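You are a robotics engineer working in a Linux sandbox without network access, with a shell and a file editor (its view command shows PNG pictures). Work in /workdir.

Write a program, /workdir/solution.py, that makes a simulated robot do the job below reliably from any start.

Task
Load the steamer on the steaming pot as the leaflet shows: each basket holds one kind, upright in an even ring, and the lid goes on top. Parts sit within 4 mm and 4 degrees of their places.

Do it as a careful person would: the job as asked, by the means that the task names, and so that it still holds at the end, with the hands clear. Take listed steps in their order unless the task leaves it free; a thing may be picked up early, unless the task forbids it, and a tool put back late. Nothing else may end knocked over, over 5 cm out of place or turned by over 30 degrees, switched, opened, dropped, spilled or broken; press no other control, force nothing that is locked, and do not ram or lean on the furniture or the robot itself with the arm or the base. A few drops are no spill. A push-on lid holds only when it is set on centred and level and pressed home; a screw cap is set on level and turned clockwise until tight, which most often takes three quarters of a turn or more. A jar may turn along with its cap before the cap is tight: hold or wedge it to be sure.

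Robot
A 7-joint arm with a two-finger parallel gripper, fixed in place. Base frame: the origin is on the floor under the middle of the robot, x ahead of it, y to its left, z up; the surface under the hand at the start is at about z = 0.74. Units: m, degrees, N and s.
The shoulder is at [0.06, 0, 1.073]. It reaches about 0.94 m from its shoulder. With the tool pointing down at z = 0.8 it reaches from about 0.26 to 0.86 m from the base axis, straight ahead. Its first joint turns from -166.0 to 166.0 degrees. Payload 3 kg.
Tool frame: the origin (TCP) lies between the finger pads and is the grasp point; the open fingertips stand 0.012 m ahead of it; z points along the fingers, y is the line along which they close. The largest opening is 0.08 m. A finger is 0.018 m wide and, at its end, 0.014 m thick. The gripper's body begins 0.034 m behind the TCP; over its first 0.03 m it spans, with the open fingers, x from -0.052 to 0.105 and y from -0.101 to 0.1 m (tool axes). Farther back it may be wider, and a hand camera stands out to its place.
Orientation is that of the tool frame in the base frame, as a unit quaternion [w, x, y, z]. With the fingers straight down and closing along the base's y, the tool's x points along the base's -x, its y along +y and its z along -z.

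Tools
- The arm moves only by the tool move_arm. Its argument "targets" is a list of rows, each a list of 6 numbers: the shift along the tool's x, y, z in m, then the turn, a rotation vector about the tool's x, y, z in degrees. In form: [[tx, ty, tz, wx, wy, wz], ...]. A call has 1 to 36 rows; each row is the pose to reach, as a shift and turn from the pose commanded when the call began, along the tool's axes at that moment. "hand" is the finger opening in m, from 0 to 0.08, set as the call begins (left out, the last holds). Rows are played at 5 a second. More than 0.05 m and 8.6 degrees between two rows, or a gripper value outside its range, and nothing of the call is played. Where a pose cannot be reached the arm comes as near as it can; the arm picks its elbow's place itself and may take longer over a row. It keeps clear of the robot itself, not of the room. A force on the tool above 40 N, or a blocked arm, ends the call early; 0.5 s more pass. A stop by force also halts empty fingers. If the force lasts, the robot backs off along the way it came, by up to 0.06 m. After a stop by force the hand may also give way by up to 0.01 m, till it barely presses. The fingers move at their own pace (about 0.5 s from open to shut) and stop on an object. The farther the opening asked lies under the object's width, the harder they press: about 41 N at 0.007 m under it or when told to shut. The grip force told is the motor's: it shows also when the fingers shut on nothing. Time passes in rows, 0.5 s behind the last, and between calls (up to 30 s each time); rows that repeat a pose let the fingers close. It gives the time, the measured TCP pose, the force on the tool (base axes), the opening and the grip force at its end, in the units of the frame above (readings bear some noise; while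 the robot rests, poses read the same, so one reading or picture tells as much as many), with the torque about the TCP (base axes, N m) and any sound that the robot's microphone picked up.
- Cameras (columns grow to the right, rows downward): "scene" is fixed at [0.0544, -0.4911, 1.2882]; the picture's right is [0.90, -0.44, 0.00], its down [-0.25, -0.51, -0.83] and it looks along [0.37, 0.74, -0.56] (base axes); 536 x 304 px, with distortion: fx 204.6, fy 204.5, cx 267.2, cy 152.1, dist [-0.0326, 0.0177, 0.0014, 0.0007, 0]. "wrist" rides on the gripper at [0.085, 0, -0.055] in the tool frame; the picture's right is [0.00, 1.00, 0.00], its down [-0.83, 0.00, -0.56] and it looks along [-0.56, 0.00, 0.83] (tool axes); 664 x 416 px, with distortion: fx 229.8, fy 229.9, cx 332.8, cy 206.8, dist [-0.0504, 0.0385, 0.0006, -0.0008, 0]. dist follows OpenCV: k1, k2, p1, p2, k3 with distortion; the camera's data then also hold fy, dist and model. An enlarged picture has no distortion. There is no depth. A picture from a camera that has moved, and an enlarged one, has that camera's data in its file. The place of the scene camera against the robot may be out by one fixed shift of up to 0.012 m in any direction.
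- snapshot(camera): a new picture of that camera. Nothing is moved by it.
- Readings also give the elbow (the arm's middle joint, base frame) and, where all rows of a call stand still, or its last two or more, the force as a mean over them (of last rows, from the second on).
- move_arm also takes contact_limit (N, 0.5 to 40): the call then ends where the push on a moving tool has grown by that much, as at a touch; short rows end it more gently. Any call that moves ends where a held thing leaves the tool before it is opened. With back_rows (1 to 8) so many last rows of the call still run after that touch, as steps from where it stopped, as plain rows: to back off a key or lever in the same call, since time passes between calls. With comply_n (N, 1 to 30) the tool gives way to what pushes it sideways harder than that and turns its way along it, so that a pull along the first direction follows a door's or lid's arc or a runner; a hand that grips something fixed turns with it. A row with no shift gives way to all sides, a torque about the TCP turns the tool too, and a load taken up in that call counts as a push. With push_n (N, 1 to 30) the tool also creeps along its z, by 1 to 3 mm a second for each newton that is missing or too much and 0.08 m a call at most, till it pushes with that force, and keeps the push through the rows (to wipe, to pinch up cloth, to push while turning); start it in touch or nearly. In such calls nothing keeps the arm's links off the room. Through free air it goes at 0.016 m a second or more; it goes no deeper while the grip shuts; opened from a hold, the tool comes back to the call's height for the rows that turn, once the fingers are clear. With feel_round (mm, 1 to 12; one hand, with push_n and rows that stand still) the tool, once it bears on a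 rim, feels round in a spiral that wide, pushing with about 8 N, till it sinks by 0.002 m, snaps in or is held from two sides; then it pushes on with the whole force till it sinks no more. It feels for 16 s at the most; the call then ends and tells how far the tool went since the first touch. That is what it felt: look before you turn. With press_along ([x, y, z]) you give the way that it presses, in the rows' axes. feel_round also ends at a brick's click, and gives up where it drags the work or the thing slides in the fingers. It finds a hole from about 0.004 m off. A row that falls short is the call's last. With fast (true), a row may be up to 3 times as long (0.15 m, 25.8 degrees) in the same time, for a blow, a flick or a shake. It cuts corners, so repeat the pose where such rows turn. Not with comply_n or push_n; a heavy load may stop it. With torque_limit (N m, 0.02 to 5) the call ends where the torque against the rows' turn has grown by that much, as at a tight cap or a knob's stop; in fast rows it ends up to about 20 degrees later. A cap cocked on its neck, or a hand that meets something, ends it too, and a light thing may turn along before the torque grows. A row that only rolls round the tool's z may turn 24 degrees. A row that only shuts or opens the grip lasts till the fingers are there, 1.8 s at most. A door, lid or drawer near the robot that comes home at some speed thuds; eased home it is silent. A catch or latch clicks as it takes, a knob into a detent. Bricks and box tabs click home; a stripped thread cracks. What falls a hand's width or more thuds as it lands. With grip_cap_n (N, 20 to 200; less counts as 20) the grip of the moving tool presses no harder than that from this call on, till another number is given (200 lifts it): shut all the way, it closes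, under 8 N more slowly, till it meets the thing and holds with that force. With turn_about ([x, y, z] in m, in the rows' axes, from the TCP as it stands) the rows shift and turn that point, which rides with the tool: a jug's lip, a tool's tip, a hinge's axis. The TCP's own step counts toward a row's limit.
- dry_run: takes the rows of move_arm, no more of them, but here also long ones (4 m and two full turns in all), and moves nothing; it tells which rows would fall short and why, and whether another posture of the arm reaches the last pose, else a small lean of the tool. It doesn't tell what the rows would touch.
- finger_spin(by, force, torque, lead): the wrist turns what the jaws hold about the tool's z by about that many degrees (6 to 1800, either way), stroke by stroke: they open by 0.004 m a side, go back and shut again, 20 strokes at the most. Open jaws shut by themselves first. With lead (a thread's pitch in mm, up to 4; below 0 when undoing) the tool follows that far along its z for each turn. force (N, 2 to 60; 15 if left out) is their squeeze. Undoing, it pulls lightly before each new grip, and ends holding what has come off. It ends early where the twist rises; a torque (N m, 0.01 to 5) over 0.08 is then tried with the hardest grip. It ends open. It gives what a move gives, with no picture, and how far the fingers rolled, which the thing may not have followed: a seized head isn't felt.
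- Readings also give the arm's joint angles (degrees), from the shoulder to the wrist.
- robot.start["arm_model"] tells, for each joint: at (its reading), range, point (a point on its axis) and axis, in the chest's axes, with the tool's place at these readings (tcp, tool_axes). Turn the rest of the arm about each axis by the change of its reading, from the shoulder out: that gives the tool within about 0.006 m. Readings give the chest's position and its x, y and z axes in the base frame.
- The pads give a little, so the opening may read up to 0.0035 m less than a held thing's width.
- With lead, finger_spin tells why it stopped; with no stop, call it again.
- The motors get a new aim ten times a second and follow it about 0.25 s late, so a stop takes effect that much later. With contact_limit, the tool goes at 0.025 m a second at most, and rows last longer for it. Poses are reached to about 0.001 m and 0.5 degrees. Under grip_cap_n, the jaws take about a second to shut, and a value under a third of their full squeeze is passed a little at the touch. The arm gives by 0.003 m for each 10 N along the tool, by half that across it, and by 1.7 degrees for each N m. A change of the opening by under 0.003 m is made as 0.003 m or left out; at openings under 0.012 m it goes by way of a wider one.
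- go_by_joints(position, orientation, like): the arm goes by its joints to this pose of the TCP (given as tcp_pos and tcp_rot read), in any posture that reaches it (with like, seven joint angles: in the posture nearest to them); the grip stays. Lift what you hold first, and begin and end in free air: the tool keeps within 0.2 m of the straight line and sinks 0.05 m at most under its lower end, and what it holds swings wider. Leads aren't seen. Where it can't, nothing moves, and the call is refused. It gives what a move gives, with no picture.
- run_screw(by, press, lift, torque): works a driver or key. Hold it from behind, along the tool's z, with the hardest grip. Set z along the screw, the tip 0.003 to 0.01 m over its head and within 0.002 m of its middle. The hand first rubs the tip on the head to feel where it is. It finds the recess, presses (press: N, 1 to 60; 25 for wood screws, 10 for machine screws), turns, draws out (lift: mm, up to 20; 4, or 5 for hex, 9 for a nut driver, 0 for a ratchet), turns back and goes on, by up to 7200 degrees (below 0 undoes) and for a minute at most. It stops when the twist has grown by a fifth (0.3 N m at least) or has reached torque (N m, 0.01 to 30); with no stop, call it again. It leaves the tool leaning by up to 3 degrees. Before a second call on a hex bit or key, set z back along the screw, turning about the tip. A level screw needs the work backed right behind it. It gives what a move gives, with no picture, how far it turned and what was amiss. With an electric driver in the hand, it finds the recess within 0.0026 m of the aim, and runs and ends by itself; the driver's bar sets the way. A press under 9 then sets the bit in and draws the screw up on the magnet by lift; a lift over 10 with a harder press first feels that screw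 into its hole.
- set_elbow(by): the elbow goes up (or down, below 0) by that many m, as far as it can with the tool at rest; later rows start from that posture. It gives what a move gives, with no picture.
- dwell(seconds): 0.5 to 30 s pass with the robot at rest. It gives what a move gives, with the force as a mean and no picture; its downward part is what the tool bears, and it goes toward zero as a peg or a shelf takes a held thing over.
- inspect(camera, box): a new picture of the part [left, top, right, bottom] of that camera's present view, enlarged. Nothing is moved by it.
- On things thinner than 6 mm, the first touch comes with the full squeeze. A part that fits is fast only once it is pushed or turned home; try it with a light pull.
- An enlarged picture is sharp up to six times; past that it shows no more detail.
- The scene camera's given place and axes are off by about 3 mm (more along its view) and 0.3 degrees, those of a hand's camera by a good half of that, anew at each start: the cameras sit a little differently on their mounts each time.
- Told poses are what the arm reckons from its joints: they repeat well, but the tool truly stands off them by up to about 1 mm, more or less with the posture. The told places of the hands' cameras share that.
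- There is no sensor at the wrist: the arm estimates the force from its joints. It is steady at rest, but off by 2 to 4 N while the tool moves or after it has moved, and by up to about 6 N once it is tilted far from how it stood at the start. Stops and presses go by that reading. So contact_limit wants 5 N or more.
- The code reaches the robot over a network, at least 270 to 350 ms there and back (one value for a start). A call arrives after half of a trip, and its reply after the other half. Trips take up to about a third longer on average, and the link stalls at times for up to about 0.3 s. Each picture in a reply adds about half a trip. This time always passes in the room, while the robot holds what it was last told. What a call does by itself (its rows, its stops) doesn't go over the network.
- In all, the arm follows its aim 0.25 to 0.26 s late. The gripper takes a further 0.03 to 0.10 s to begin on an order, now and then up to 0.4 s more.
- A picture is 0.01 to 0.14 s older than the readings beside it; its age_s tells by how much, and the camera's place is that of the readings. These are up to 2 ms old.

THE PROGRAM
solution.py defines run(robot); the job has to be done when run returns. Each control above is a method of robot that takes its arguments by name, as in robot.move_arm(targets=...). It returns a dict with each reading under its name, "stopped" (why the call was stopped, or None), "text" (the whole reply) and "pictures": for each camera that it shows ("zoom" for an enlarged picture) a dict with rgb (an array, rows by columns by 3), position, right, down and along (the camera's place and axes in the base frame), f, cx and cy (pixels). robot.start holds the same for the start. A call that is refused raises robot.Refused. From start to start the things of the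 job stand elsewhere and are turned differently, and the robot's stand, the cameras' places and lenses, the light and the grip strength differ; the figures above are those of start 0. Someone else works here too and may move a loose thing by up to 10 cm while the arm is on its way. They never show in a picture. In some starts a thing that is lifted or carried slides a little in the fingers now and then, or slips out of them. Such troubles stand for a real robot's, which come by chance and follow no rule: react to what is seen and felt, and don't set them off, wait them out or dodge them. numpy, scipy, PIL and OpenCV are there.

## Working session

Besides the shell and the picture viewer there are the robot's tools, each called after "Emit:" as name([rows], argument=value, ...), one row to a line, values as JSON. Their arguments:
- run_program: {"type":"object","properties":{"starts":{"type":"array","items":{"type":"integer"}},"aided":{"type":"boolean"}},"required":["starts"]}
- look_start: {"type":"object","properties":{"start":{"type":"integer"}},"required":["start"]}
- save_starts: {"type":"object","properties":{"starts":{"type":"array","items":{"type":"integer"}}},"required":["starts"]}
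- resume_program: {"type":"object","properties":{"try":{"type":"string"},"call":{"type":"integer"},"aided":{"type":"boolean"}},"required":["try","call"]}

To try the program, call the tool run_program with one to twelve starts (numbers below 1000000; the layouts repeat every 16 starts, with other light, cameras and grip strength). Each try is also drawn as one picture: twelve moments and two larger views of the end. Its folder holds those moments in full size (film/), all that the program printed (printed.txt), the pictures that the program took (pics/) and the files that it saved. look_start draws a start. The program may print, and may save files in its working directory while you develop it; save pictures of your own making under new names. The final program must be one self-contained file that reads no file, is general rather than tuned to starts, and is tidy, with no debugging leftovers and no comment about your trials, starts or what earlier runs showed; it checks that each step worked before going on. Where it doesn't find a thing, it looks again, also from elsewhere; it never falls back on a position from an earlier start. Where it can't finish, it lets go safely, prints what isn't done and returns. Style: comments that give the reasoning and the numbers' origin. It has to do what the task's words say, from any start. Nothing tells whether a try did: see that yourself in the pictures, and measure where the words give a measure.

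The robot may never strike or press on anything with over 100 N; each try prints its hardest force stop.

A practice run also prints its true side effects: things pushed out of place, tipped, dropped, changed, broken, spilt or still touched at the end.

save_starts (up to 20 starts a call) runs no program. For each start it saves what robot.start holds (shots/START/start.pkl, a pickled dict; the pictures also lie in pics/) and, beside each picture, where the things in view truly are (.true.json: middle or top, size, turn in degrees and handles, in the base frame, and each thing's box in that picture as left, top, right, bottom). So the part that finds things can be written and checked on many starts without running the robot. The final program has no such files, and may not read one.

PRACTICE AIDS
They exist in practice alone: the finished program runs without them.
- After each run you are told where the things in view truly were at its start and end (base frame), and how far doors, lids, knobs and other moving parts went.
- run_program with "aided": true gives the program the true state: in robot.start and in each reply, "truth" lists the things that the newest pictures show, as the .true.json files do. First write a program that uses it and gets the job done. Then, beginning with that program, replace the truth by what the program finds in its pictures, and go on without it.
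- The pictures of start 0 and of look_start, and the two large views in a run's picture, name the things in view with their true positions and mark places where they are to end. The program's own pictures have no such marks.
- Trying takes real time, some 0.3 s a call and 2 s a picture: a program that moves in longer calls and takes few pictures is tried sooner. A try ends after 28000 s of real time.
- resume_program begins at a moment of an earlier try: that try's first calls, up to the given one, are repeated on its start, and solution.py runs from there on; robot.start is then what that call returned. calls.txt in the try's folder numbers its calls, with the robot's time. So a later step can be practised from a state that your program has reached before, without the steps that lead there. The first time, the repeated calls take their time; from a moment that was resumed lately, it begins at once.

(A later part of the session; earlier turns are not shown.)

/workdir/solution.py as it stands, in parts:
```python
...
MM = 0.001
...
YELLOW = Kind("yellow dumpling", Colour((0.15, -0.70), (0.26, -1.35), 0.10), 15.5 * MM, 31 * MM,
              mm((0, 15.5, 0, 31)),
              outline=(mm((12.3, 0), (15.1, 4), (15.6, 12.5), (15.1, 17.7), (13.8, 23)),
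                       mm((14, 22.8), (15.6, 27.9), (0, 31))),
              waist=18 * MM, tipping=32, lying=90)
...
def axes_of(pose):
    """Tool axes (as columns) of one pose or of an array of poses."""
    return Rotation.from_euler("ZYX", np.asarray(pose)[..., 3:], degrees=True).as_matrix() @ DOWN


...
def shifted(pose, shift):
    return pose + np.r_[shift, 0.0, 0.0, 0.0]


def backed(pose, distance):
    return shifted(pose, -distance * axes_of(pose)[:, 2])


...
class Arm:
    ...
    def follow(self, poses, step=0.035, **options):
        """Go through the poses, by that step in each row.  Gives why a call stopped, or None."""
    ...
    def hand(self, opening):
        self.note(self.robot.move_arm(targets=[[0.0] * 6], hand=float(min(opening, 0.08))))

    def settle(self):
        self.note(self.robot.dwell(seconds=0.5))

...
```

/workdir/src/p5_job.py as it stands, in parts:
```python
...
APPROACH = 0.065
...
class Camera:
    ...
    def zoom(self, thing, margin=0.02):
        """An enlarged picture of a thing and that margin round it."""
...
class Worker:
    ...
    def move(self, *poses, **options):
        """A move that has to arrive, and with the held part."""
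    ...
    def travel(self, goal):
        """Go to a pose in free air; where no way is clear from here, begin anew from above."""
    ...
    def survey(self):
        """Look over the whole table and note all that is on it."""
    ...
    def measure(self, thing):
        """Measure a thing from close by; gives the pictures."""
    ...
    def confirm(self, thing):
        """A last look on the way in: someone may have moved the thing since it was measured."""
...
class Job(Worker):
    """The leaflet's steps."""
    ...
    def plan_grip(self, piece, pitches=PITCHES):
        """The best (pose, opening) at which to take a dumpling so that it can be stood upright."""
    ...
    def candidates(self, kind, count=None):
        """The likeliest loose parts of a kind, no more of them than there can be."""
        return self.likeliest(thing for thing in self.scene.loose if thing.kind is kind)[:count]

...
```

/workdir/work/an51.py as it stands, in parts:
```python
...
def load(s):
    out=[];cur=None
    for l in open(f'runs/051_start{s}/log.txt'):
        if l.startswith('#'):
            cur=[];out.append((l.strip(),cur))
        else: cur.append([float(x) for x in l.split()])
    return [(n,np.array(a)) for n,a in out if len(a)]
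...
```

```bash
cd /workdir && ls work | tr '\n' ' '; echo; grep -l "waist" work/*.py | tr '\n' ' '; grep -h -o "waist=[0-9.]* \* MM, tipping=3[0-9]" work/*.py work/*/*.py runs/*/solution.py 2>/dev/null | sort | uniq -c; for r in runs/*/solution.py; do echo "$r $(grep -o 'waist=[0-9.]* \* MM, tipping=[23][0-9]' $r)"; done | awk '{split($1,a,"/"); split(a[2],b,"_"); if(b[1]!=p){print b[1],$2}; p=b[1]}' | tr '\n' ';'; python3 -c "
import json;d=json.load(open('/workdir/shots/3/pics/000_scene.true.json'));print([t for t in (d if isinstance(d,list) else d['things']) if 'open' in t['name']])"
```

```text
a.png an51.py b.png collect.py dev.py e1.py e19.py e2.py e20.py e21.py e22.py e30.py e31.py e32.py e33.py e34.py e35.py e36.py ed.py h.py last.sh lg.sh lib0.py m_scene0.png m_scene1.png m_wrist0.png m_wrist1.png mk.sh mont.py mounts.pkl odd.py panel1.png panel10.png panel1_wide.png panel2.png panel2_wide.png panel3.png panel3_wide.png panel4.png panel4_wide.png panel5.png panel5_wide.png panel6.png panel6_wide.png panel7.png panel7_wide.png panel8.png panel8_wide.png panel9.png pv.py r.py rings_036.png scn.py show.py slate_017_start2.pkl slate_017_start4.pkl slate_018_start0.pkl slate_018_start5.pkl slate_018_start6.pkl slate_018_start9.pkl sol_025.py sol_036.py sol_039.py sol_048.py src_018 src_019 src_023 src_032 src_035 src_039 src_048 t1.py t10.py t11.py t12.py t13.py t14.py t15.py t16.py t17.py t19.py t2.py t20.py t21.py t22.py t23.py t24.py t25.py t26.py t27.py t28.py t29.py t3.py t30.py t31.py t32.py t33.py t34.py t4.py t40.py t41.py t5.py t6.py t7.py t8.py t9.py true_036.txt ver.py vis0.py w.py x1.py x10.py x11.py x12.py x13.py x14.py x15.py x16.py x1r.py x2.py x3.py x4.py x5.py x6.py x6r.py x7.py x8.py x9.py 
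work/e20.py work/e31.py work/sol_025.py work/sol_036.py work/sol_039.py work/sol_048.py work/t24.py work/t28.py work/t29.py      72 waist=18 * MM, tipping=32
003 ;004 ;005 ;006 ;007 ;008 ;010 ;011 ;012 ;013 ;014 ;015 ;016 ;017 ;018 ;019 ;020 ;021 ;022 ;023 ;024 ;025 ;026 ;027 ;028 ;029 ;030 ;031 ;032 ;033 waist=18;034 waist=18;035 waist=18;036 waist=18;037 waist=18;038 waist=18;039 waist=18;040 waist=18;041 waist=18;042 waist=18;043 waist=18;044 waist=18;045 waist=18;046 waist=18;047 waist=18;048 waist=18;049 waist=18;050 waist=18;051 waist=18;[{'name': 'open yellow dumpling', 'centre': [0.687, 0.324, 0.765], 'size': [0.031, 0.031, 0.031], 'yaw': -103.0, 'tilt': 0, 'foot_top_z': [0.75, 0.781], 'box': [372, 157, 382, 166]}, {'name': 'open yellow dumpling', 'centre': [0.704, 0.261, 0.765], 'size': [0.031, 0.031, 0.031], 'yaw': 2.0, 'tilt': 0, 'foot_top_z': [0.75, 0.781], 'box': [386, 162, 397, 171]}, {'name': 'open yellow dumpling', 'centre': [0.632, 0.029, 0.755], 'size': [0.031, 0.031, 0.031], 'yaw': 153.0, 'tilt': 0, 'foot_top_z': [0.74, 0.771], 'box': [440, 204, 455, 214]}, {'name': 'open yellow dumpling', 'centre': [0.471, 0.123, 0.755], 'size': [0.031, 0.031, 0.031], 'yaw': -61.0, 'tilt': 0, 'foot_top_z': [0.74, 0.771], 'box': [408, 225, 422, 235]}]
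```

```bash
cd /workdir && for f in work/x*.py; do echo "#### $f $(wc -l < $f)"; done; cat work/x14.py; cat work/x15.py 2>/dev/null; cat work/dev.py | head -80
```

```text
#### work/x1.py 24
#### work/x10.py 11
#### work/x11.py 14
#### work/x12.py 9
#### work/x13.py 15
#### work/x14.py 16
#### work/x15.py 6
#### work/x16.py 27
#### work/x1r.py 9
#### work/x2.py 26
#### work/x3.py 36
#### work/x4.py 38
#### work/x5.py 46
#### work/x6.py 38
#### work/x6r.py 10
#### work/x7.py 14
#### work/x8.py 25
#### work/x9.py 13

def run(robot):
    rb=_Robot(robot); rb.start=dict(robot.start,pictures=robot.snapshot(camera="wrist")["pictures"]); job=Job(rb); arm=job.arm
    _n=Arm.note; out=[]
    def note(s,r,y=None): _n(s,r,y); out.append('%.1f/%.1f'%(r['finger_gap']*1e3,r['grip_force']))
    Arm.note=note
    _h=Arm.hand
    def hand(s,o): out.append('\n hand %.1f:'%(o*1e3)); _h(s,o)
    Arm.hand=hand
    print(_p(arm.pose),arm.opening,arm.reading['grip_force'])
    job.slips[YELLOW]=1
    piece=Thing(YELLOW,arm.pose[:3]-.023*UP,UP)
    try: job.close_on(piece)
    except Exception: print(_tb.format_exc())
    robot.inspect(camera="wrist",box=[260,220,410,370])
    print(' '.join(out))

def run(robot):
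    r=robot.start; out=['%.1f/%.1f'%(r['finger_gap']*1e3,r['grip_force'])]
    for _ in range(6):
        r=robot.dwell(seconds=.5); out.append('%.1f/%.1f'%(r['finger_gap']*1e3,r['grip_force']))
    print(' '.join(out))


# ---- development log ----
import time as _time, pickle as _pickle, traceback as _tb
_log=open('dev.txt','w',buffering=1); _T0=_time.time(); _state={}
np.set_printoptions(precision=1,suppress=True,linewidth=200)
def _say(*a): print('%6.1f'%_state['arm'].reading['time'] if 'arm' in _state else '', 'c%d p%d'%(_state.get('calls',0),_state.get('pics',0)),*a,file=_log)
def _t(t): return '%s %s tilt %.1f turn %.1f'%(t.kind.name[:6],t.foot*1e3,t.tilt,t.turn)
def _p(p): return str(np.r_[p[:3]*1e3,p[3:]])
def _truth(t):
    T=[x for x in _state.get('truth') or [] if x['name'].split()[-1]==t.kind.name.split()[-1] and (t.kind not in DUMPLINGS or t.kind.name.split()[0] in x['name'])]
    if not T: return ''
    c=t.at(t.kind.height/2); x=min(T,key=lambda x:np.linalg.norm(c-x['centre']))
    return ' | err %s true tilt %s yaw %s'%((c-x['centre'])*1e3,x['tilt'],x['yaw']) if np.linalg.norm(c-x['centre'])<.05 else ''
def _wrap(cls,name,after):
    f=getattr(cls,name) if cls else globals()[name]
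    def g(*a,**k):
        r=f(*a,**k); after(r,*a,**k); return r
    if cls: setattr(cls,name,g)
    else: globals()[name]=g
_wrap(Worker,'measure',lambda r,s,t,**k:_say('measure',_t(t),'ag %.2f'%_state['ag'],_truth(t)))
_wrap(Worker,'fit_lying',lambda r,s,p,t:r<.55 and _say(' fit_lying ag %.2f'%r,_t(t)))
_wrap(Scene,'note_neighbours',lambda r,s,p,P:[_say(' NEIGHBOUR',_t(t),_truth(t)) for t in s.loose if t.score==0 and apart(t.foot,p.foot)<.09])
_wrap(Worker,'confirm',lambda r,s,t:_say(' confirm',t.kind.name[:6]+('+held' if s.held else ''),'ag %.2f'%_state['ag']))
_wrap(None,'agreement',lambda r,*a:_state.update(ag=r))
_wrap(Worker,'look_at_held',lambda r,s:_say(' held: mid',s.held.middle*1e3,'axis',s.held.axis*57.3,_t(r),'ag %.2f'%_state['ag'],'F',s.arm.reading['grip_force'],_truth(r)))
_wrap(Worker,'take',lambda r,s,t,g,o:_say(' took',_p(g),'open %.0f gap %.1f F %.1f'%(o*1e3,s.arm.opening*1e3,s.arm.reading['grip_force']),'Fs',_state.pop('Fs',''),'mid',s.held.middle*1e3,'J',s.arm.reading['joint angles']))
_wrap(Arm,'feel',lambda r,s:_state.update(Fs=_state.get('Fs','')+'%.1f/%.2f '%(s.opening*1e3,r)))
_wrap(Worker,'let_go',lambda r,s,p,o:_say(' let go',_p(p),_t(r),_truth(r)))
_wrap(Worker,'survey',lambda r,s:_say('SURVEY h %.1f mount'%(s.scene.height*1e3),s.camera.mount*1e3,_t(s.scene.stack[0]),_truth(s.scene.stack[0]),'\n   '+' '.join('%s(%.0f,%.0f)%.2f'%(t.kind.name[0],*t.foot[:2]*1e3,t.score) for t in s.scene.loose),(s.scene.clutter.gaps==0).sum()))
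def _ring(r,s,kind,n):
    b=s.scene.stack[-1]; n=dict(LAYERS)[kind]; P=b.at(BASKET_FLOOR)+RING_RADIUS*heading(b.turn+(np.arange(n)+.5)*360/n)
    _say('RING',' '.join('%s t%.0f'%((t.foot-min(P,key=lambda p:apart(p,t.foot)))*1e3,t.tilt) for t in s.scene.loaded))
_wrap(Job,'look_into_basket',_ring)
_wrap(Job,'add_to_stack',lambda r,s,k:_say('STACKED',(s.scene.stack[-1].foot-s.scene.stack[0].foot)*1e3,'turn %.1f'%(s.scene.stack[-1].turn-s.scene.stack[0].turn)))
def _tail(t): return repr('|'.join(l for l in t.split('\n')[8:] if not l.startswith(('joints allow','chest','elbow','joint angles')))[:300])
def _fol(r,s,poses,**k):
    if r: _say('STOP',r,'goal',_p(poses[-1]),'at',_p(s.pose),s.reading['joint angles'],s.reading['force'],_tail(s.reading['text']))
_wrap(Arm,'follow',_fol)
def _sb(r,s,*a):
    _say('SETBACK',*a,'ag %.2f'%_state.get('ag',0)); _state['sb']=_state.get('sb',0)+(type(s) is Setback)
    if _state['sb']>_state.get('maxsb',8): raise RuntimeError('too many setbacks')
_wrap(Setback,'__init__',_sb)
_wrap(Arm,'__init__',lambda r,s,robot:_state.update(arm=s))
class _Robot:
    def __init__(s,r): s.r=r; s.start=r.start; s.Refused=r.Refused
    def __getattr__(s,n):
        def g(**k):
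            if _state.get('calls',0)>2600: raise RuntimeError('too many calls')
            r=getattr(s.r,n)(**k); _state['calls']=_state.get('calls',0)+1; _state['pics']=_state.get('pics',0)+(n in('snapshot','inspect'))
            if r.get('stopped') and not ('left the tool' in r['stopped'] and 1<r['grip_force']<4): _say('stopped',r['stopped'][:60],'F',r['grip_force'],'gap',r['finger_gap'])
            if r.get('truth'): _state['truth']=r['truth']
            if 'sound' in r['text'].lower() or 'heard' in r['text'].lower(): _say('SOUND',repr(r['text'][-200:]))
            return r
        return g
_run=run
def run(robot):
    try: _run(_Robot(robot))
    except Exception: _say(_tb.format_exc()); print(_tb.format_exc()[-600:])
    print('real %.0f'%(_time.time()-_T0))
def _true_ring(r,s,kind,n):
    T=_state.get('truth') or []; pot=[x for x in T if 'pot' in x['name']]
    b=s.scene.stack[-1]; p=s.scene.stack[0]; c=np.array(pot[0]['centre']) if pot else p.foot; turn=p.turn+wrap(pot[0]['yaw']-p.turn,180) if pot else p.turn
    P=c+RING_RADIUS*heading(turn+(np.arange(n)+.5)*360/n)
    D=[x for x in T if kind.name.split()[0] in x['name'] and apart(x['centre'],c)<.07]
    _say('TRUERING',kind.name[0],len(D),'pot' if pot else 'own',' '.join('%.1f/t%d'%(1e3*min(apart(q,x['centre']) for q in P),x['tilt']) for x in D))
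_wrap(Job,'fill',_true_ring)
```

```bash
cd /workdir && sed -n 543,562p src/p5_job.py && cat > work/x17.py <<'EOF'

def run(robot):
    out=open('log.txt','w',buffering=1); rng=np.random.default_rng(1)
    job=Job(robot); job.survey(); arm=job.arm
    def rd(): r=arm.reading; return '%.1f %.1f'%(r['finger_gap']*1e3,r['grip_force'])
    conds=['low','wedge','frill','low','wedge','side']; k0=int(abs(job.scene.stack[0].foot[0])*1e4)%3; n=0
    for piece in job.candidates(YELLOW,5):
        try:
            job.measure(piece)
            plan=piece.tilt<3 and job.plan_grip(piece,[0.0])
            if not plan: continue
            cond=conds[(n+k0)%6]; n+=1
            pose=plan[0].copy(); pose[2]=piece.foot[2]+{'low':13.5,'frill':35,'wedge':20,'side':20}[cond]*MM
            if cond=='side': pose=shifted(pose,axes_of(pose)[:,0]*5.5*MM)
            arm.hand(plan[1]); job.travel(backed(pose,APPROACH)); job.confirm(piece); job.move(pose,step=0.01,contact_limit=10)
            print('#',cond,(piece.foot*1e3).round(),'plan z %.1f'%((plan[0][2]-piece.foot[2])*1e3),file=out)
            job.camera.zoom(piece)
            c=30.7
            if cond!='wedge':
                for k in range(20):
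                    asked=c-rng.uniform(0.9,1.7); wide=asked+4+rng.uniform(-.3,.3)
                    arm.hand(wide*MM); L=['%.2f'%wide,'%.1f'%(arm.opening*1e3),'%.2f'%asked]; t=arm.reading['time']
                    arm.hand(asked*MM); L+=['%.1f'%(arm.reading['time']-t),rd()]; F=[]
                    for i in range(3): arm.settle(); L.append(rd()); F.append(arm.reading['grip_force'])
                    F=np.mean(F); g=arm.opening*1e3
                    if .3<F<1.5: c=.6*c+.4*(g+F/.7)
                    elif F<=.3: c=min(c,.4*c+.6*(g+F/.7))
                    print(*L,'%.2f'%c,file=out)
            else:
                for k in range(6):
                    arm.hand(35*MM); arm.hand(31*MM); arm.hand(36*MM)
                    arm.follow([backed(pose,0.028)],step=0.015)
                    asked=[29.5,29,29,28.5,28,29.5][k]; arm.hand(asked*MM); L=['W %.1f'%asked,rd()]; f0=np.array(arm.reading['force'])
                    why=arm.follow([pose],step=0.004,contact_limit=10); L+=['down',rd(),str((np.array(arm.reading['force'])-f0).round(1)),str(why)]
                    for i in range(3): arm.settle(); L.append(rd())
                    if k in(0,4): job.camera.zoom(piece)
                    arm.follow([backed(pose,0.04)],step=0.015); L+=['up']
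                    for i in range(3): arm.settle(); L.append(rd())
                    arm.follow([backed(pose,0.001)],step=0.008); L+=['back',rd()]
                    print(*L,file=out)
            job.camera.zoom(piece)
            arm.hand(plan[1]); job.move(backed(arm.pose,APPROACH),step=0.015)
        except Setback as why: print('# skip',why,file=out)
EOF
cat src/p*.py work/x17.py > solution.py
```

```text
    def plan_grip(self, piece, pitches=PITCHES):
        """The best (pose, opening) at which to take a dumpling so that it can be stood upright."""
        options = []
        for yaw, pitch in itertools.product(yaws_at(piece.foot, bearing(piece.axis), 10), pitches):
            pose = make_pose(piece.grip_point, yaw, pitch)
            side = axes_of(pose)[:, 1]
            # Pads that do not meet it square hold it poorly; that serves only to get it clear.
            skew = abs(side @ piece.axis)
            cost = self.turning(yaw) + 4 * skew + 10 * (skew >= SQUARE) + abs(pitch) / 40
            if piece.tilt < UPRIGHT:
                cost += abs(pitch) / 12 + 1.5 * (abs(pitch) > 10)
            else:
                cost += awkwardness(into_tool(piece, pose)).min()
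            # The pads reach 12 mm past the TCP; the waist best lies about halfway there.
            options += [(cost + 0.4 * i + 0.8 * j, backed(pose, back), piece.width(side) + spare)
                        for i, back in enumerate(mm(5, 7, 9)) for j, spare in enumerate(mm(14, 6))]
        return self.cheapest(options, lambda pose, opening: self.tightness(
            pose, hand_points(opening), piece, least=0.0 if piece in self.scene.loaded else 3 * MM))

    def plan_tight_grip(self, piece):
```

Emit:
run_program(starts=[51,53,95,101,55,91], aided=true)

```text
start 51: the program ran to its end; ended at 864 s after 591 calls; force stops 0; side effects: st open1 broken; st open2 broken; st open4 broken; picture: runs/052_start51/film.png
truly, at the start (base frame, m): steaming pot middle [0.432, 0.476, 0.77], turned -45.0 degrees; bamboo basket middle [0.33, 0.65, 0.768], turned -43.0 degrees; white bun middle [0.596, 0.404, 0.766], turned -51.0 degrees; white bun middle [0.618, 0.198, 0.766], turned 75.0 degrees; white bun middle [0.707, 0.164, 0.761], turned -65.0 degrees; white bun middle [0.701, 0.08, 0.756], turned -48.0 degrees; bamboo basket middle [0.225, 0.848, 0.768], turned 102.0 degrees; round green dumpling middle [0.843, 0.226, 0.754], turned -165.0 degrees; round green dumpling middle [0.503, 0.346, 0.764], turned -89.0 degrees; round green dumpling middle [0.433, 0.274, 0.764], turned -79.0 degrees; round green dumpling middle [0.765, 0.459, 0.754], turned -162.0 degrees; bamboo basket middle [0.187, 0.518, 0.768], turned 36.0 degrees; open yellow dumpling middle [0.687, 0.324, 0.765], turned -103.0 degrees; open yellow dumpling middle [0.704, 0.261, 0.765], turned 2.0 degrees; open yellow dumpling middle [0.632, 0.029, 0.755], turned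 153.0 degrees; open yellow dumpling middle [0.471, 0.123, 0.755], turned -61.0 degrees
truly, at the end (base frame, m): steaming pot middle [0.432, 0.476, 0.77], turned -45.0 degrees; bamboo basket middle [0.33, 0.65, 0.768], turned -43.0 degrees; white bun middle [0.596, 0.404, 0.766], turned -51.0 degrees; white bun middle [0.618, 0.198, 0.766], turned 75.0 degrees; white bun middle [0.707, 0.163, 0.761], turned -63.0 degrees; white bun middle [0.701, 0.08, 0.756], turned -48.0 degrees; bamboo basket middle [0.225, 0.848, 0.768], turned 102.0 degrees; round green dumpling middle [0.843, 0.226, 0.754], turned -165.0 degrees; round green dumpling middle [0.503, 0.347, 0.764], turned -89.0 degrees; round green dumpling middle [0.433, 0.274, 0.764], turned -79.0 degrees; round green dumpling middle [0.765, 0.459, 0.754], turned -162.0 degrees; bamboo basket middle [0.187, 0.518, 0.768], turned 36.0 degrees; open yellow dumpling middle [0.688, 0.324, 0.765], turned -105.0 degrees; open yellow dumpling middle [0.703, 0.26, 0.765], turned -5.0 degrees; open yellow dumpling middle [0.633, 0.029, 0.755], turned 142.0 degrees; open yellow dumpling middle [0.47, 0.123, 0.755], turned -64.0 degrees

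start 53: the program ran to its end; ended at 563 s after 386 calls; force stops 0; side effects: st open0 broken; picture: runs/052_start53/film.png
truly, at the start (base frame, m): steaming pot middle [0.351, 0.384, 0.77], turned -48.0 degrees; bamboo basket middle [0.246, 0.588, 0.768], turned -46.0 degrees; white bun middle [0.693, 0.331, 0.756], turned 91.0 degrees; white bun middle [0.656, 0.175, 0.766], turned 163.0 degrees; white bun middle [0.606, 0.226, 0.766], turned 119.0 degrees; white bun middle [0.268, 0.218, 0.756], turned -159.0 degrees; bamboo basket middle [0.133, 0.809, 0.768], turned 26.0 degrees; round green dumpling middle [0.364, 0.206, 0.764], turned -64.0 degrees; round green dumpling middle [0.193, 0.32, 0.754], turned 27.0 degrees; round green dumpling middle [0.472, 0.097, 0.764], turned 18.0 degrees; round green dumpling middle [0.482, 0.264, 0.764], turned -140.0 degrees; bamboo basket middle [0.127, 0.445, 0.768], turned 41.0 degrees; open yellow dumpling middle [0.592, 0.319, 0.765], turned -173.0 degrees; open yellow dumpling middle [0.758, 0.17, 0.755], turned 115.0 degrees; open yellow dumpling middle [0.473, 0.376, 0.755], turned -130.0 degrees; open yellow dumpling middle [0.411, 0.038, 0.755], turned -158.0 degrees
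truly, at the end (base frame, m): steaming pot middle [0.351, 0.384, 0.77], turned -48.0 degrees; bamboo basket middle [0.246, 0.588, 0.768], turned -46.0 degrees; white bun middle [0.693, 0.331, 0.756], turned 91.0 degrees; white bun middle [0.656, 0.175, 0.766], turned 163.0 degrees; white bun middle [0.606, 0.226, 0.766], turned 119.0 degrees; white bun middle [0.268, 0.218, 0.756], turned -159.0 degrees; bamboo basket middle [0.133, 0.809, 0.768], turned 26.0 degrees; round green dumpling middle [0.364, 0.206, 0.764], turned -64.0 degrees; round green dumpling middle [0.193, 0.32, 0.754], turned 27.0 degrees; round green dumpling middle [0.472, 0.097, 0.764], turned 18.0 degrees; round green dumpling middle [0.482, 0.264, 0.764], turned -140.0 degrees; bamboo basket middle [0.127, 0.445, 0.768], turned 41.0 degrees; open yellow dumpling middle [0.617, 0.339, 0.755], turned 136.0 degrees; open yellow dumpling middle [0.759, 0.169, 0.755], turned 118.0 degrees; open yellow dumpling middle [0.473, 0.376, 0.755], turned -130.0 degrees; open yellow dumpling middle [0.412, 0.039, 0.755], turned -153.0 degrees

start 95: the program ran to its end; ended at 691 s after 485 calls; force stops 0; side effects: st open4 broken; picture: runs/052_start95/film.png
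truly, at the start (base frame, m): steaming pot middle [0.494, 0.461, 0.77], turned -42.0 degrees; bamboo basket middle [0.404, 0.644, 0.768], turned -41.0 degrees; white bun middle [0.6, 0.251, 0.766], turned -165.0 degrees; white bun middle [0.668, 0.287, 0.766], turned -166.0 degrees; white bun middle [0.687, 0.025, 0.756], turned 12.0 degrees; white bun middle [0.8, 0.132, 0.756], turned -177.0 degrees; bamboo basket middle [0.294, 0.834, 0.768], turned -132.0 degrees; round green dumpling middle [0.806, 0.345, 0.759], turned -111.0 degrees; round green dumpling middle [0.57, 0.314, 0.764], turned -125.0 degrees; round green dumpling middle [0.609, 0.069, 0.754], turned -47.0 degrees; round green dumpling middle [0.454, 0.238, 0.754], turned 123.0 degrees; bamboo basket middle [0.265, 0.513, 0.768], turned 35.0 degrees; open yellow dumpling middle [0.623, 0.458, 0.755], turned 45.0 degrees; open yellow dumpling middle [0.785, 0.263, 0.765], turned -27.0 degrees; open yellow dumpling middle [0.514, 0.166, 0.755], turned 95.0 degrees; open yellow dumpling middle [0.678, 0.161, 0.765], turned 63.0 degrees
truly, at the end (base frame, m): steaming pot middle [0.494, 0.461, 0.77], turned -42.0 degrees; bamboo basket middle [0.404, 0.644, 0.768], turned -41.0 degrees; white bun middle [0.6, 0.251, 0.766], turned -165.0 degrees; white bun middle [0.668, 0.287, 0.766], turned -166.0 degrees; white bun middle [0.687, 0.025, 0.756], turned 12.0 degrees; white bun middle [0.8, 0.132, 0.756], turned -177.0 degrees; bamboo basket middle [0.294, 0.834, 0.768], turned -132.0 degrees; round green dumpling middle [0.807, 0.346, 0.759], turned -114.0 degrees; round green dumpling middle [0.57, 0.314, 0.764], turned -125.0 degrees; round green dumpling middle [0.609, 0.069, 0.754],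 turned -47.0 degrees; round green dumpling middle [0.454, 0.238, 0.754], turned 123.0 degrees; bamboo basket middle [0.265, 0.513, 0.768], turned 35.0 degrees; open yellow dumpling middle [0.623, 0.458, 0.755], turned 45.0 degrees; open yellow dumpling middle [0.784, 0.264, 0.765], turned -32.0 degrees; open yellow dumpling middle [0.514, 0.166, 0.755], turned 83.0 degrees; open yellow dumpling middle [0.678, 0.161, 0.765], turned 62.0 degrees

start 101: the program ran to its end; ended at 547 s after 375 calls; force stops 0; side effects: st open0 broken; st open1 broken; picture: runs/052_start101/film.png
truly, at the start (base frame, m): steaming pot middle [0.351, 0.384, 0.77], turned -48.0 degrees; bamboo basket middle [0.246, 0.588, 0.768], turned -46.0 degrees; white bun middle [0.693, 0.331, 0.756], turned 91.0 degrees; white bun middle [0.656, 0.175, 0.766], turned 163.0 degrees; white bun middle [0.606, 0.226, 0.766], turned 119.0 degrees; white bun middle [0.268, 0.218, 0.756], turned -159.0 degrees; bamboo basket middle [0.133, 0.809, 0.768], turned 26.0 degrees; round green dumpling middle [0.364, 0.206, 0.764], turned -64.0 degrees; round green dumpling middle [0.193, 0.32, 0.754], turned 27.0 degrees; round green dumpling middle [0.472, 0.097, 0.764], turned 18.0 degrees; round green dumpling middle [0.482, 0.264, 0.764], turned -140.0 degrees; bamboo basket middle [0.127, 0.445, 0.768], turned 41.0 degrees; open yellow dumpling middle [0.592, 0.319, 0.765], turned -173.0 degrees; open yellow dumpling middle [0.758, 0.17, 0.755], turned 115.0 degrees; open yellow dumpling middle [0.473, 0.376, 0.755], turned -130.0 degrees; open yellow dumpling middle [0.411, 0.038, 0.755], turned -158.0 degrees
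truly, at the end (base frame, m): steaming pot middle [0.358, 0.441, 0.77], turned -48.0 degrees; bamboo basket middle [0.246, 0.588, 0.768], turned -46.0 degrees; white bun middle [0.693, 0.331, 0.756], turned 91.0 degrees; white bun middle [0.656, 0.175, 0.766], turned 163.0 degrees; white bun middle [0.606, 0.226, 0.766], turned 119.0 degrees; white bun middle [0.268, 0.218, 0.756], turned -159.0 degrees; bamboo basket middle [0.133, 0.809, 0.768], turned 26.0 degrees; round green dumpling middle [0.364, 0.206, 0.764], turned -64.0 degrees; round green dumpling middle [0.193, 0.32, 0.754], turned 27.0 degrees; round green dumpling middle [0.472, 0.097, 0.764], turned 18.0 degrees; round green dumpling middle [0.482, 0.264, 0.764], turned -140.0 degrees; bamboo basket middle [0.127, 0.445, 0.768], turned 41.0 degrees; open yellow dumpling middle [0.586, 0.317, 0.762], turned -174.0 degrees; open yellow dumpling middle [0.758, 0.17, 0.755], turned 114.0 degrees; open yellow dumpling middle [0.473, 0.376, 0.755], turned -130.0 degrees; open yellow dumpling middle [0.41, 0.041, 0.755], turned -169.0 degrees

start 55: the program ran to its end; ended at 837 s after 583 calls; force stops 0; side effects: st open0 broken; st open1 broken; picture: runs/052_start55/film.png
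truly, at the start (base frame, m): steaming pot middle [0.515, 0.393, 0.77], turned -54.0 degrees; bamboo basket middle [0.417, 0.58, 0.768], turned -48.0 degrees; white bun middle [0.814, 0.34, 0.756], turned 154.0 degrees; white bun middle [0.684, 0.064, 0.766], turned -133.0 degrees; white bun middle [0.382, 0.245, 0.756], turned -47.0 degrees; white bun middle [0.839, 0.158, 0.762], turned 5.0 degrees; bamboo basket middle [0.324, 0.782, 0.768], turned 118.0 degrees; round green dumpling middle [0.605, 0.197, 0.764], turned -136.0 degrees; round green dumpling middle [0.658, 0.342, 0.764], turned -161.0 degrees; round green dumpling middle [0.708, -0.023, 0.754], turned -14.0 degrees; round green dumpling middle [0.32, 0.286, 0.754], turned 16.0 degrees; bamboo basket middle [0.261, 0.442, 0.768], turned 33.0 degrees; open yellow dumpling middle [0.44, 0.218, 0.755], turned -135.0 degrees; open yellow dumpling middle [0.532, 0.216, 0.765], turned 67.0 degrees; open yellow dumpling middle [0.605, 0.27, 0.765], turned 71.0 degrees; open yellow dumpling middle [0.717, 0.212, 0.765], turned -21.0 degrees
truly, at the end (base frame, m): steaming pot middle [0.515, 0.393, 0.77], turned -54.0 degrees; bamboo basket middle [0.417, 0.58, 0.768], turned -48.0 degrees; white bun middle [0.814, 0.34, 0.756], turned 154.0 degrees; white bun middle [0.685, 0.064, 0.766], turned -133.0 degrees; white bun middle [0.382, 0.245, 0.756], turned -47.0 degrees; white bun middle [0.839, 0.158, 0.761], turned 5.0 degrees; round green dumpling middle [0.605, 0.196, 0.764], turned -136.0 degrees; round green dumpling middle [0.658, 0.341, 0.764], turned -161.0 degrees; round green dumpling middle [0.708, -0.023, 0.754], turned -14.0 degrees; round green dumpling middle [0.32, 0.286, 0.754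], turned 16.0 degrees; bamboo basket middle [0.261, 0.442, 0.768], turned 33.0 degrees; open yellow dumpling middle [0.441, 0.22, 0.752], turned -149.0 degrees; open yellow dumpling middle [0.533, 0.211, 0.761], turned 65.0 degrees; open yellow dumpling middle [0.605, 0.27, 0.765], turned 73.0 degrees; open yellow dumpling middle [0.717, 0.213, 0.765], turned -18.0 degrees; open yellow dumpling middle [0.584, 0.124, 0.765], turned 39.0 degrees

start 91: the program ran to its end; ended at 850 s after 581 calls; force stops 2, the hardest at 57 N; side effects: st open1 broken; st open3 broken; st open4 broken; picture: runs/052_start91/film.png
truly, at the start (base frame, m): steaming pot middle [0.465, 0.346, 0.77], turned -42.0 degrees; bamboo basket middle [0.369, 0.533, 0.768], turned -47.0 degrees; white bun middle [0.787, 0.053, 0.756], turned -165.0 degrees; white bun middle [0.687, 0.116, 0.766], turned -88.0 degrees; white bun middle [0.568, 0.13, 0.766], turned -9.0 degrees; white bun middle [0.655, 0.038, 0.766], turned -8.0 degrees; bamboo basket middle [0.29, 0.743, 0.768], turned 69.0 degrees; round green dumpling middle [0.823, 0.315, 0.754], turned -84.0 degrees; round green dumpling middle [0.343, 0.235, 0.754], turned 103.0 degrees; round green dumpling middle [0.81, 0.126, 0.759], turned 179.0 degrees; round green dumpling middle [0.679, 0.253, 0.764], turned 145.0 degrees; bamboo basket middle [0.231, 0.414, 0.768], turned 42.0 degrees; open yellow dumpling middle [0.75, 0.299, 0.755], turned -56.0 degrees; open yellow dumpling middle [0.708, -0.051, 0.755], turned 179.0 degrees; open yellow dumpling middle [0.396, 0.182, 0.755], turned 5.0 degrees; open yellow dumpling middle [0.536, -0.006, 0.755], turned 131.0 degrees
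truly, at the end (base frame, m): steaming pot middle [0.465, 0.346, 0.77], turned -42.0 degrees; bamboo basket middle [0.369, 0.533, 0.768], turned -47.0 degrees; white bun middle [0.787, 0.053, 0.756], turned -165.0 degrees; white bun middle [0.687, 0.116, 0.766], turned -88.0 degrees; white bun middle [0.569, 0.13, 0.766], turned -9.0 degrees; white bun middle [0.655, 0.039, 0.766], turned -8.0 degrees; bamboo basket middle [0.29, 0.743, 0.768], turned 69.0 degrees; round green dumpling middle [0.823, 0.315, 0.754], turned -84.0 degrees; round green dumpling middle [0.343, 0.235, 0.754], turned 103.0 degrees; round green dumpling middle [0.811, 0.126, 0.759], turned 179.0 degrees; round green dumpling middle [0.68, 0.253, 0.764], turned 145.0 degrees; bamboo basket middle [0.231, 0.414, 0.768], turned 42.0 degrees; open yellow dumpling middle [0.75, 0.299, 0.755], turned -55.0 degrees; open yellow dumpling middle [0.708, -0.049, 0.755], turned -171.0 degrees; open yellow dumpling middle [0.395, 0.181, 0.755], turned 6.0 degrees; open yellow dumpling middle [0.545, -0.005, 0.753], turned 129.0 degrees
```

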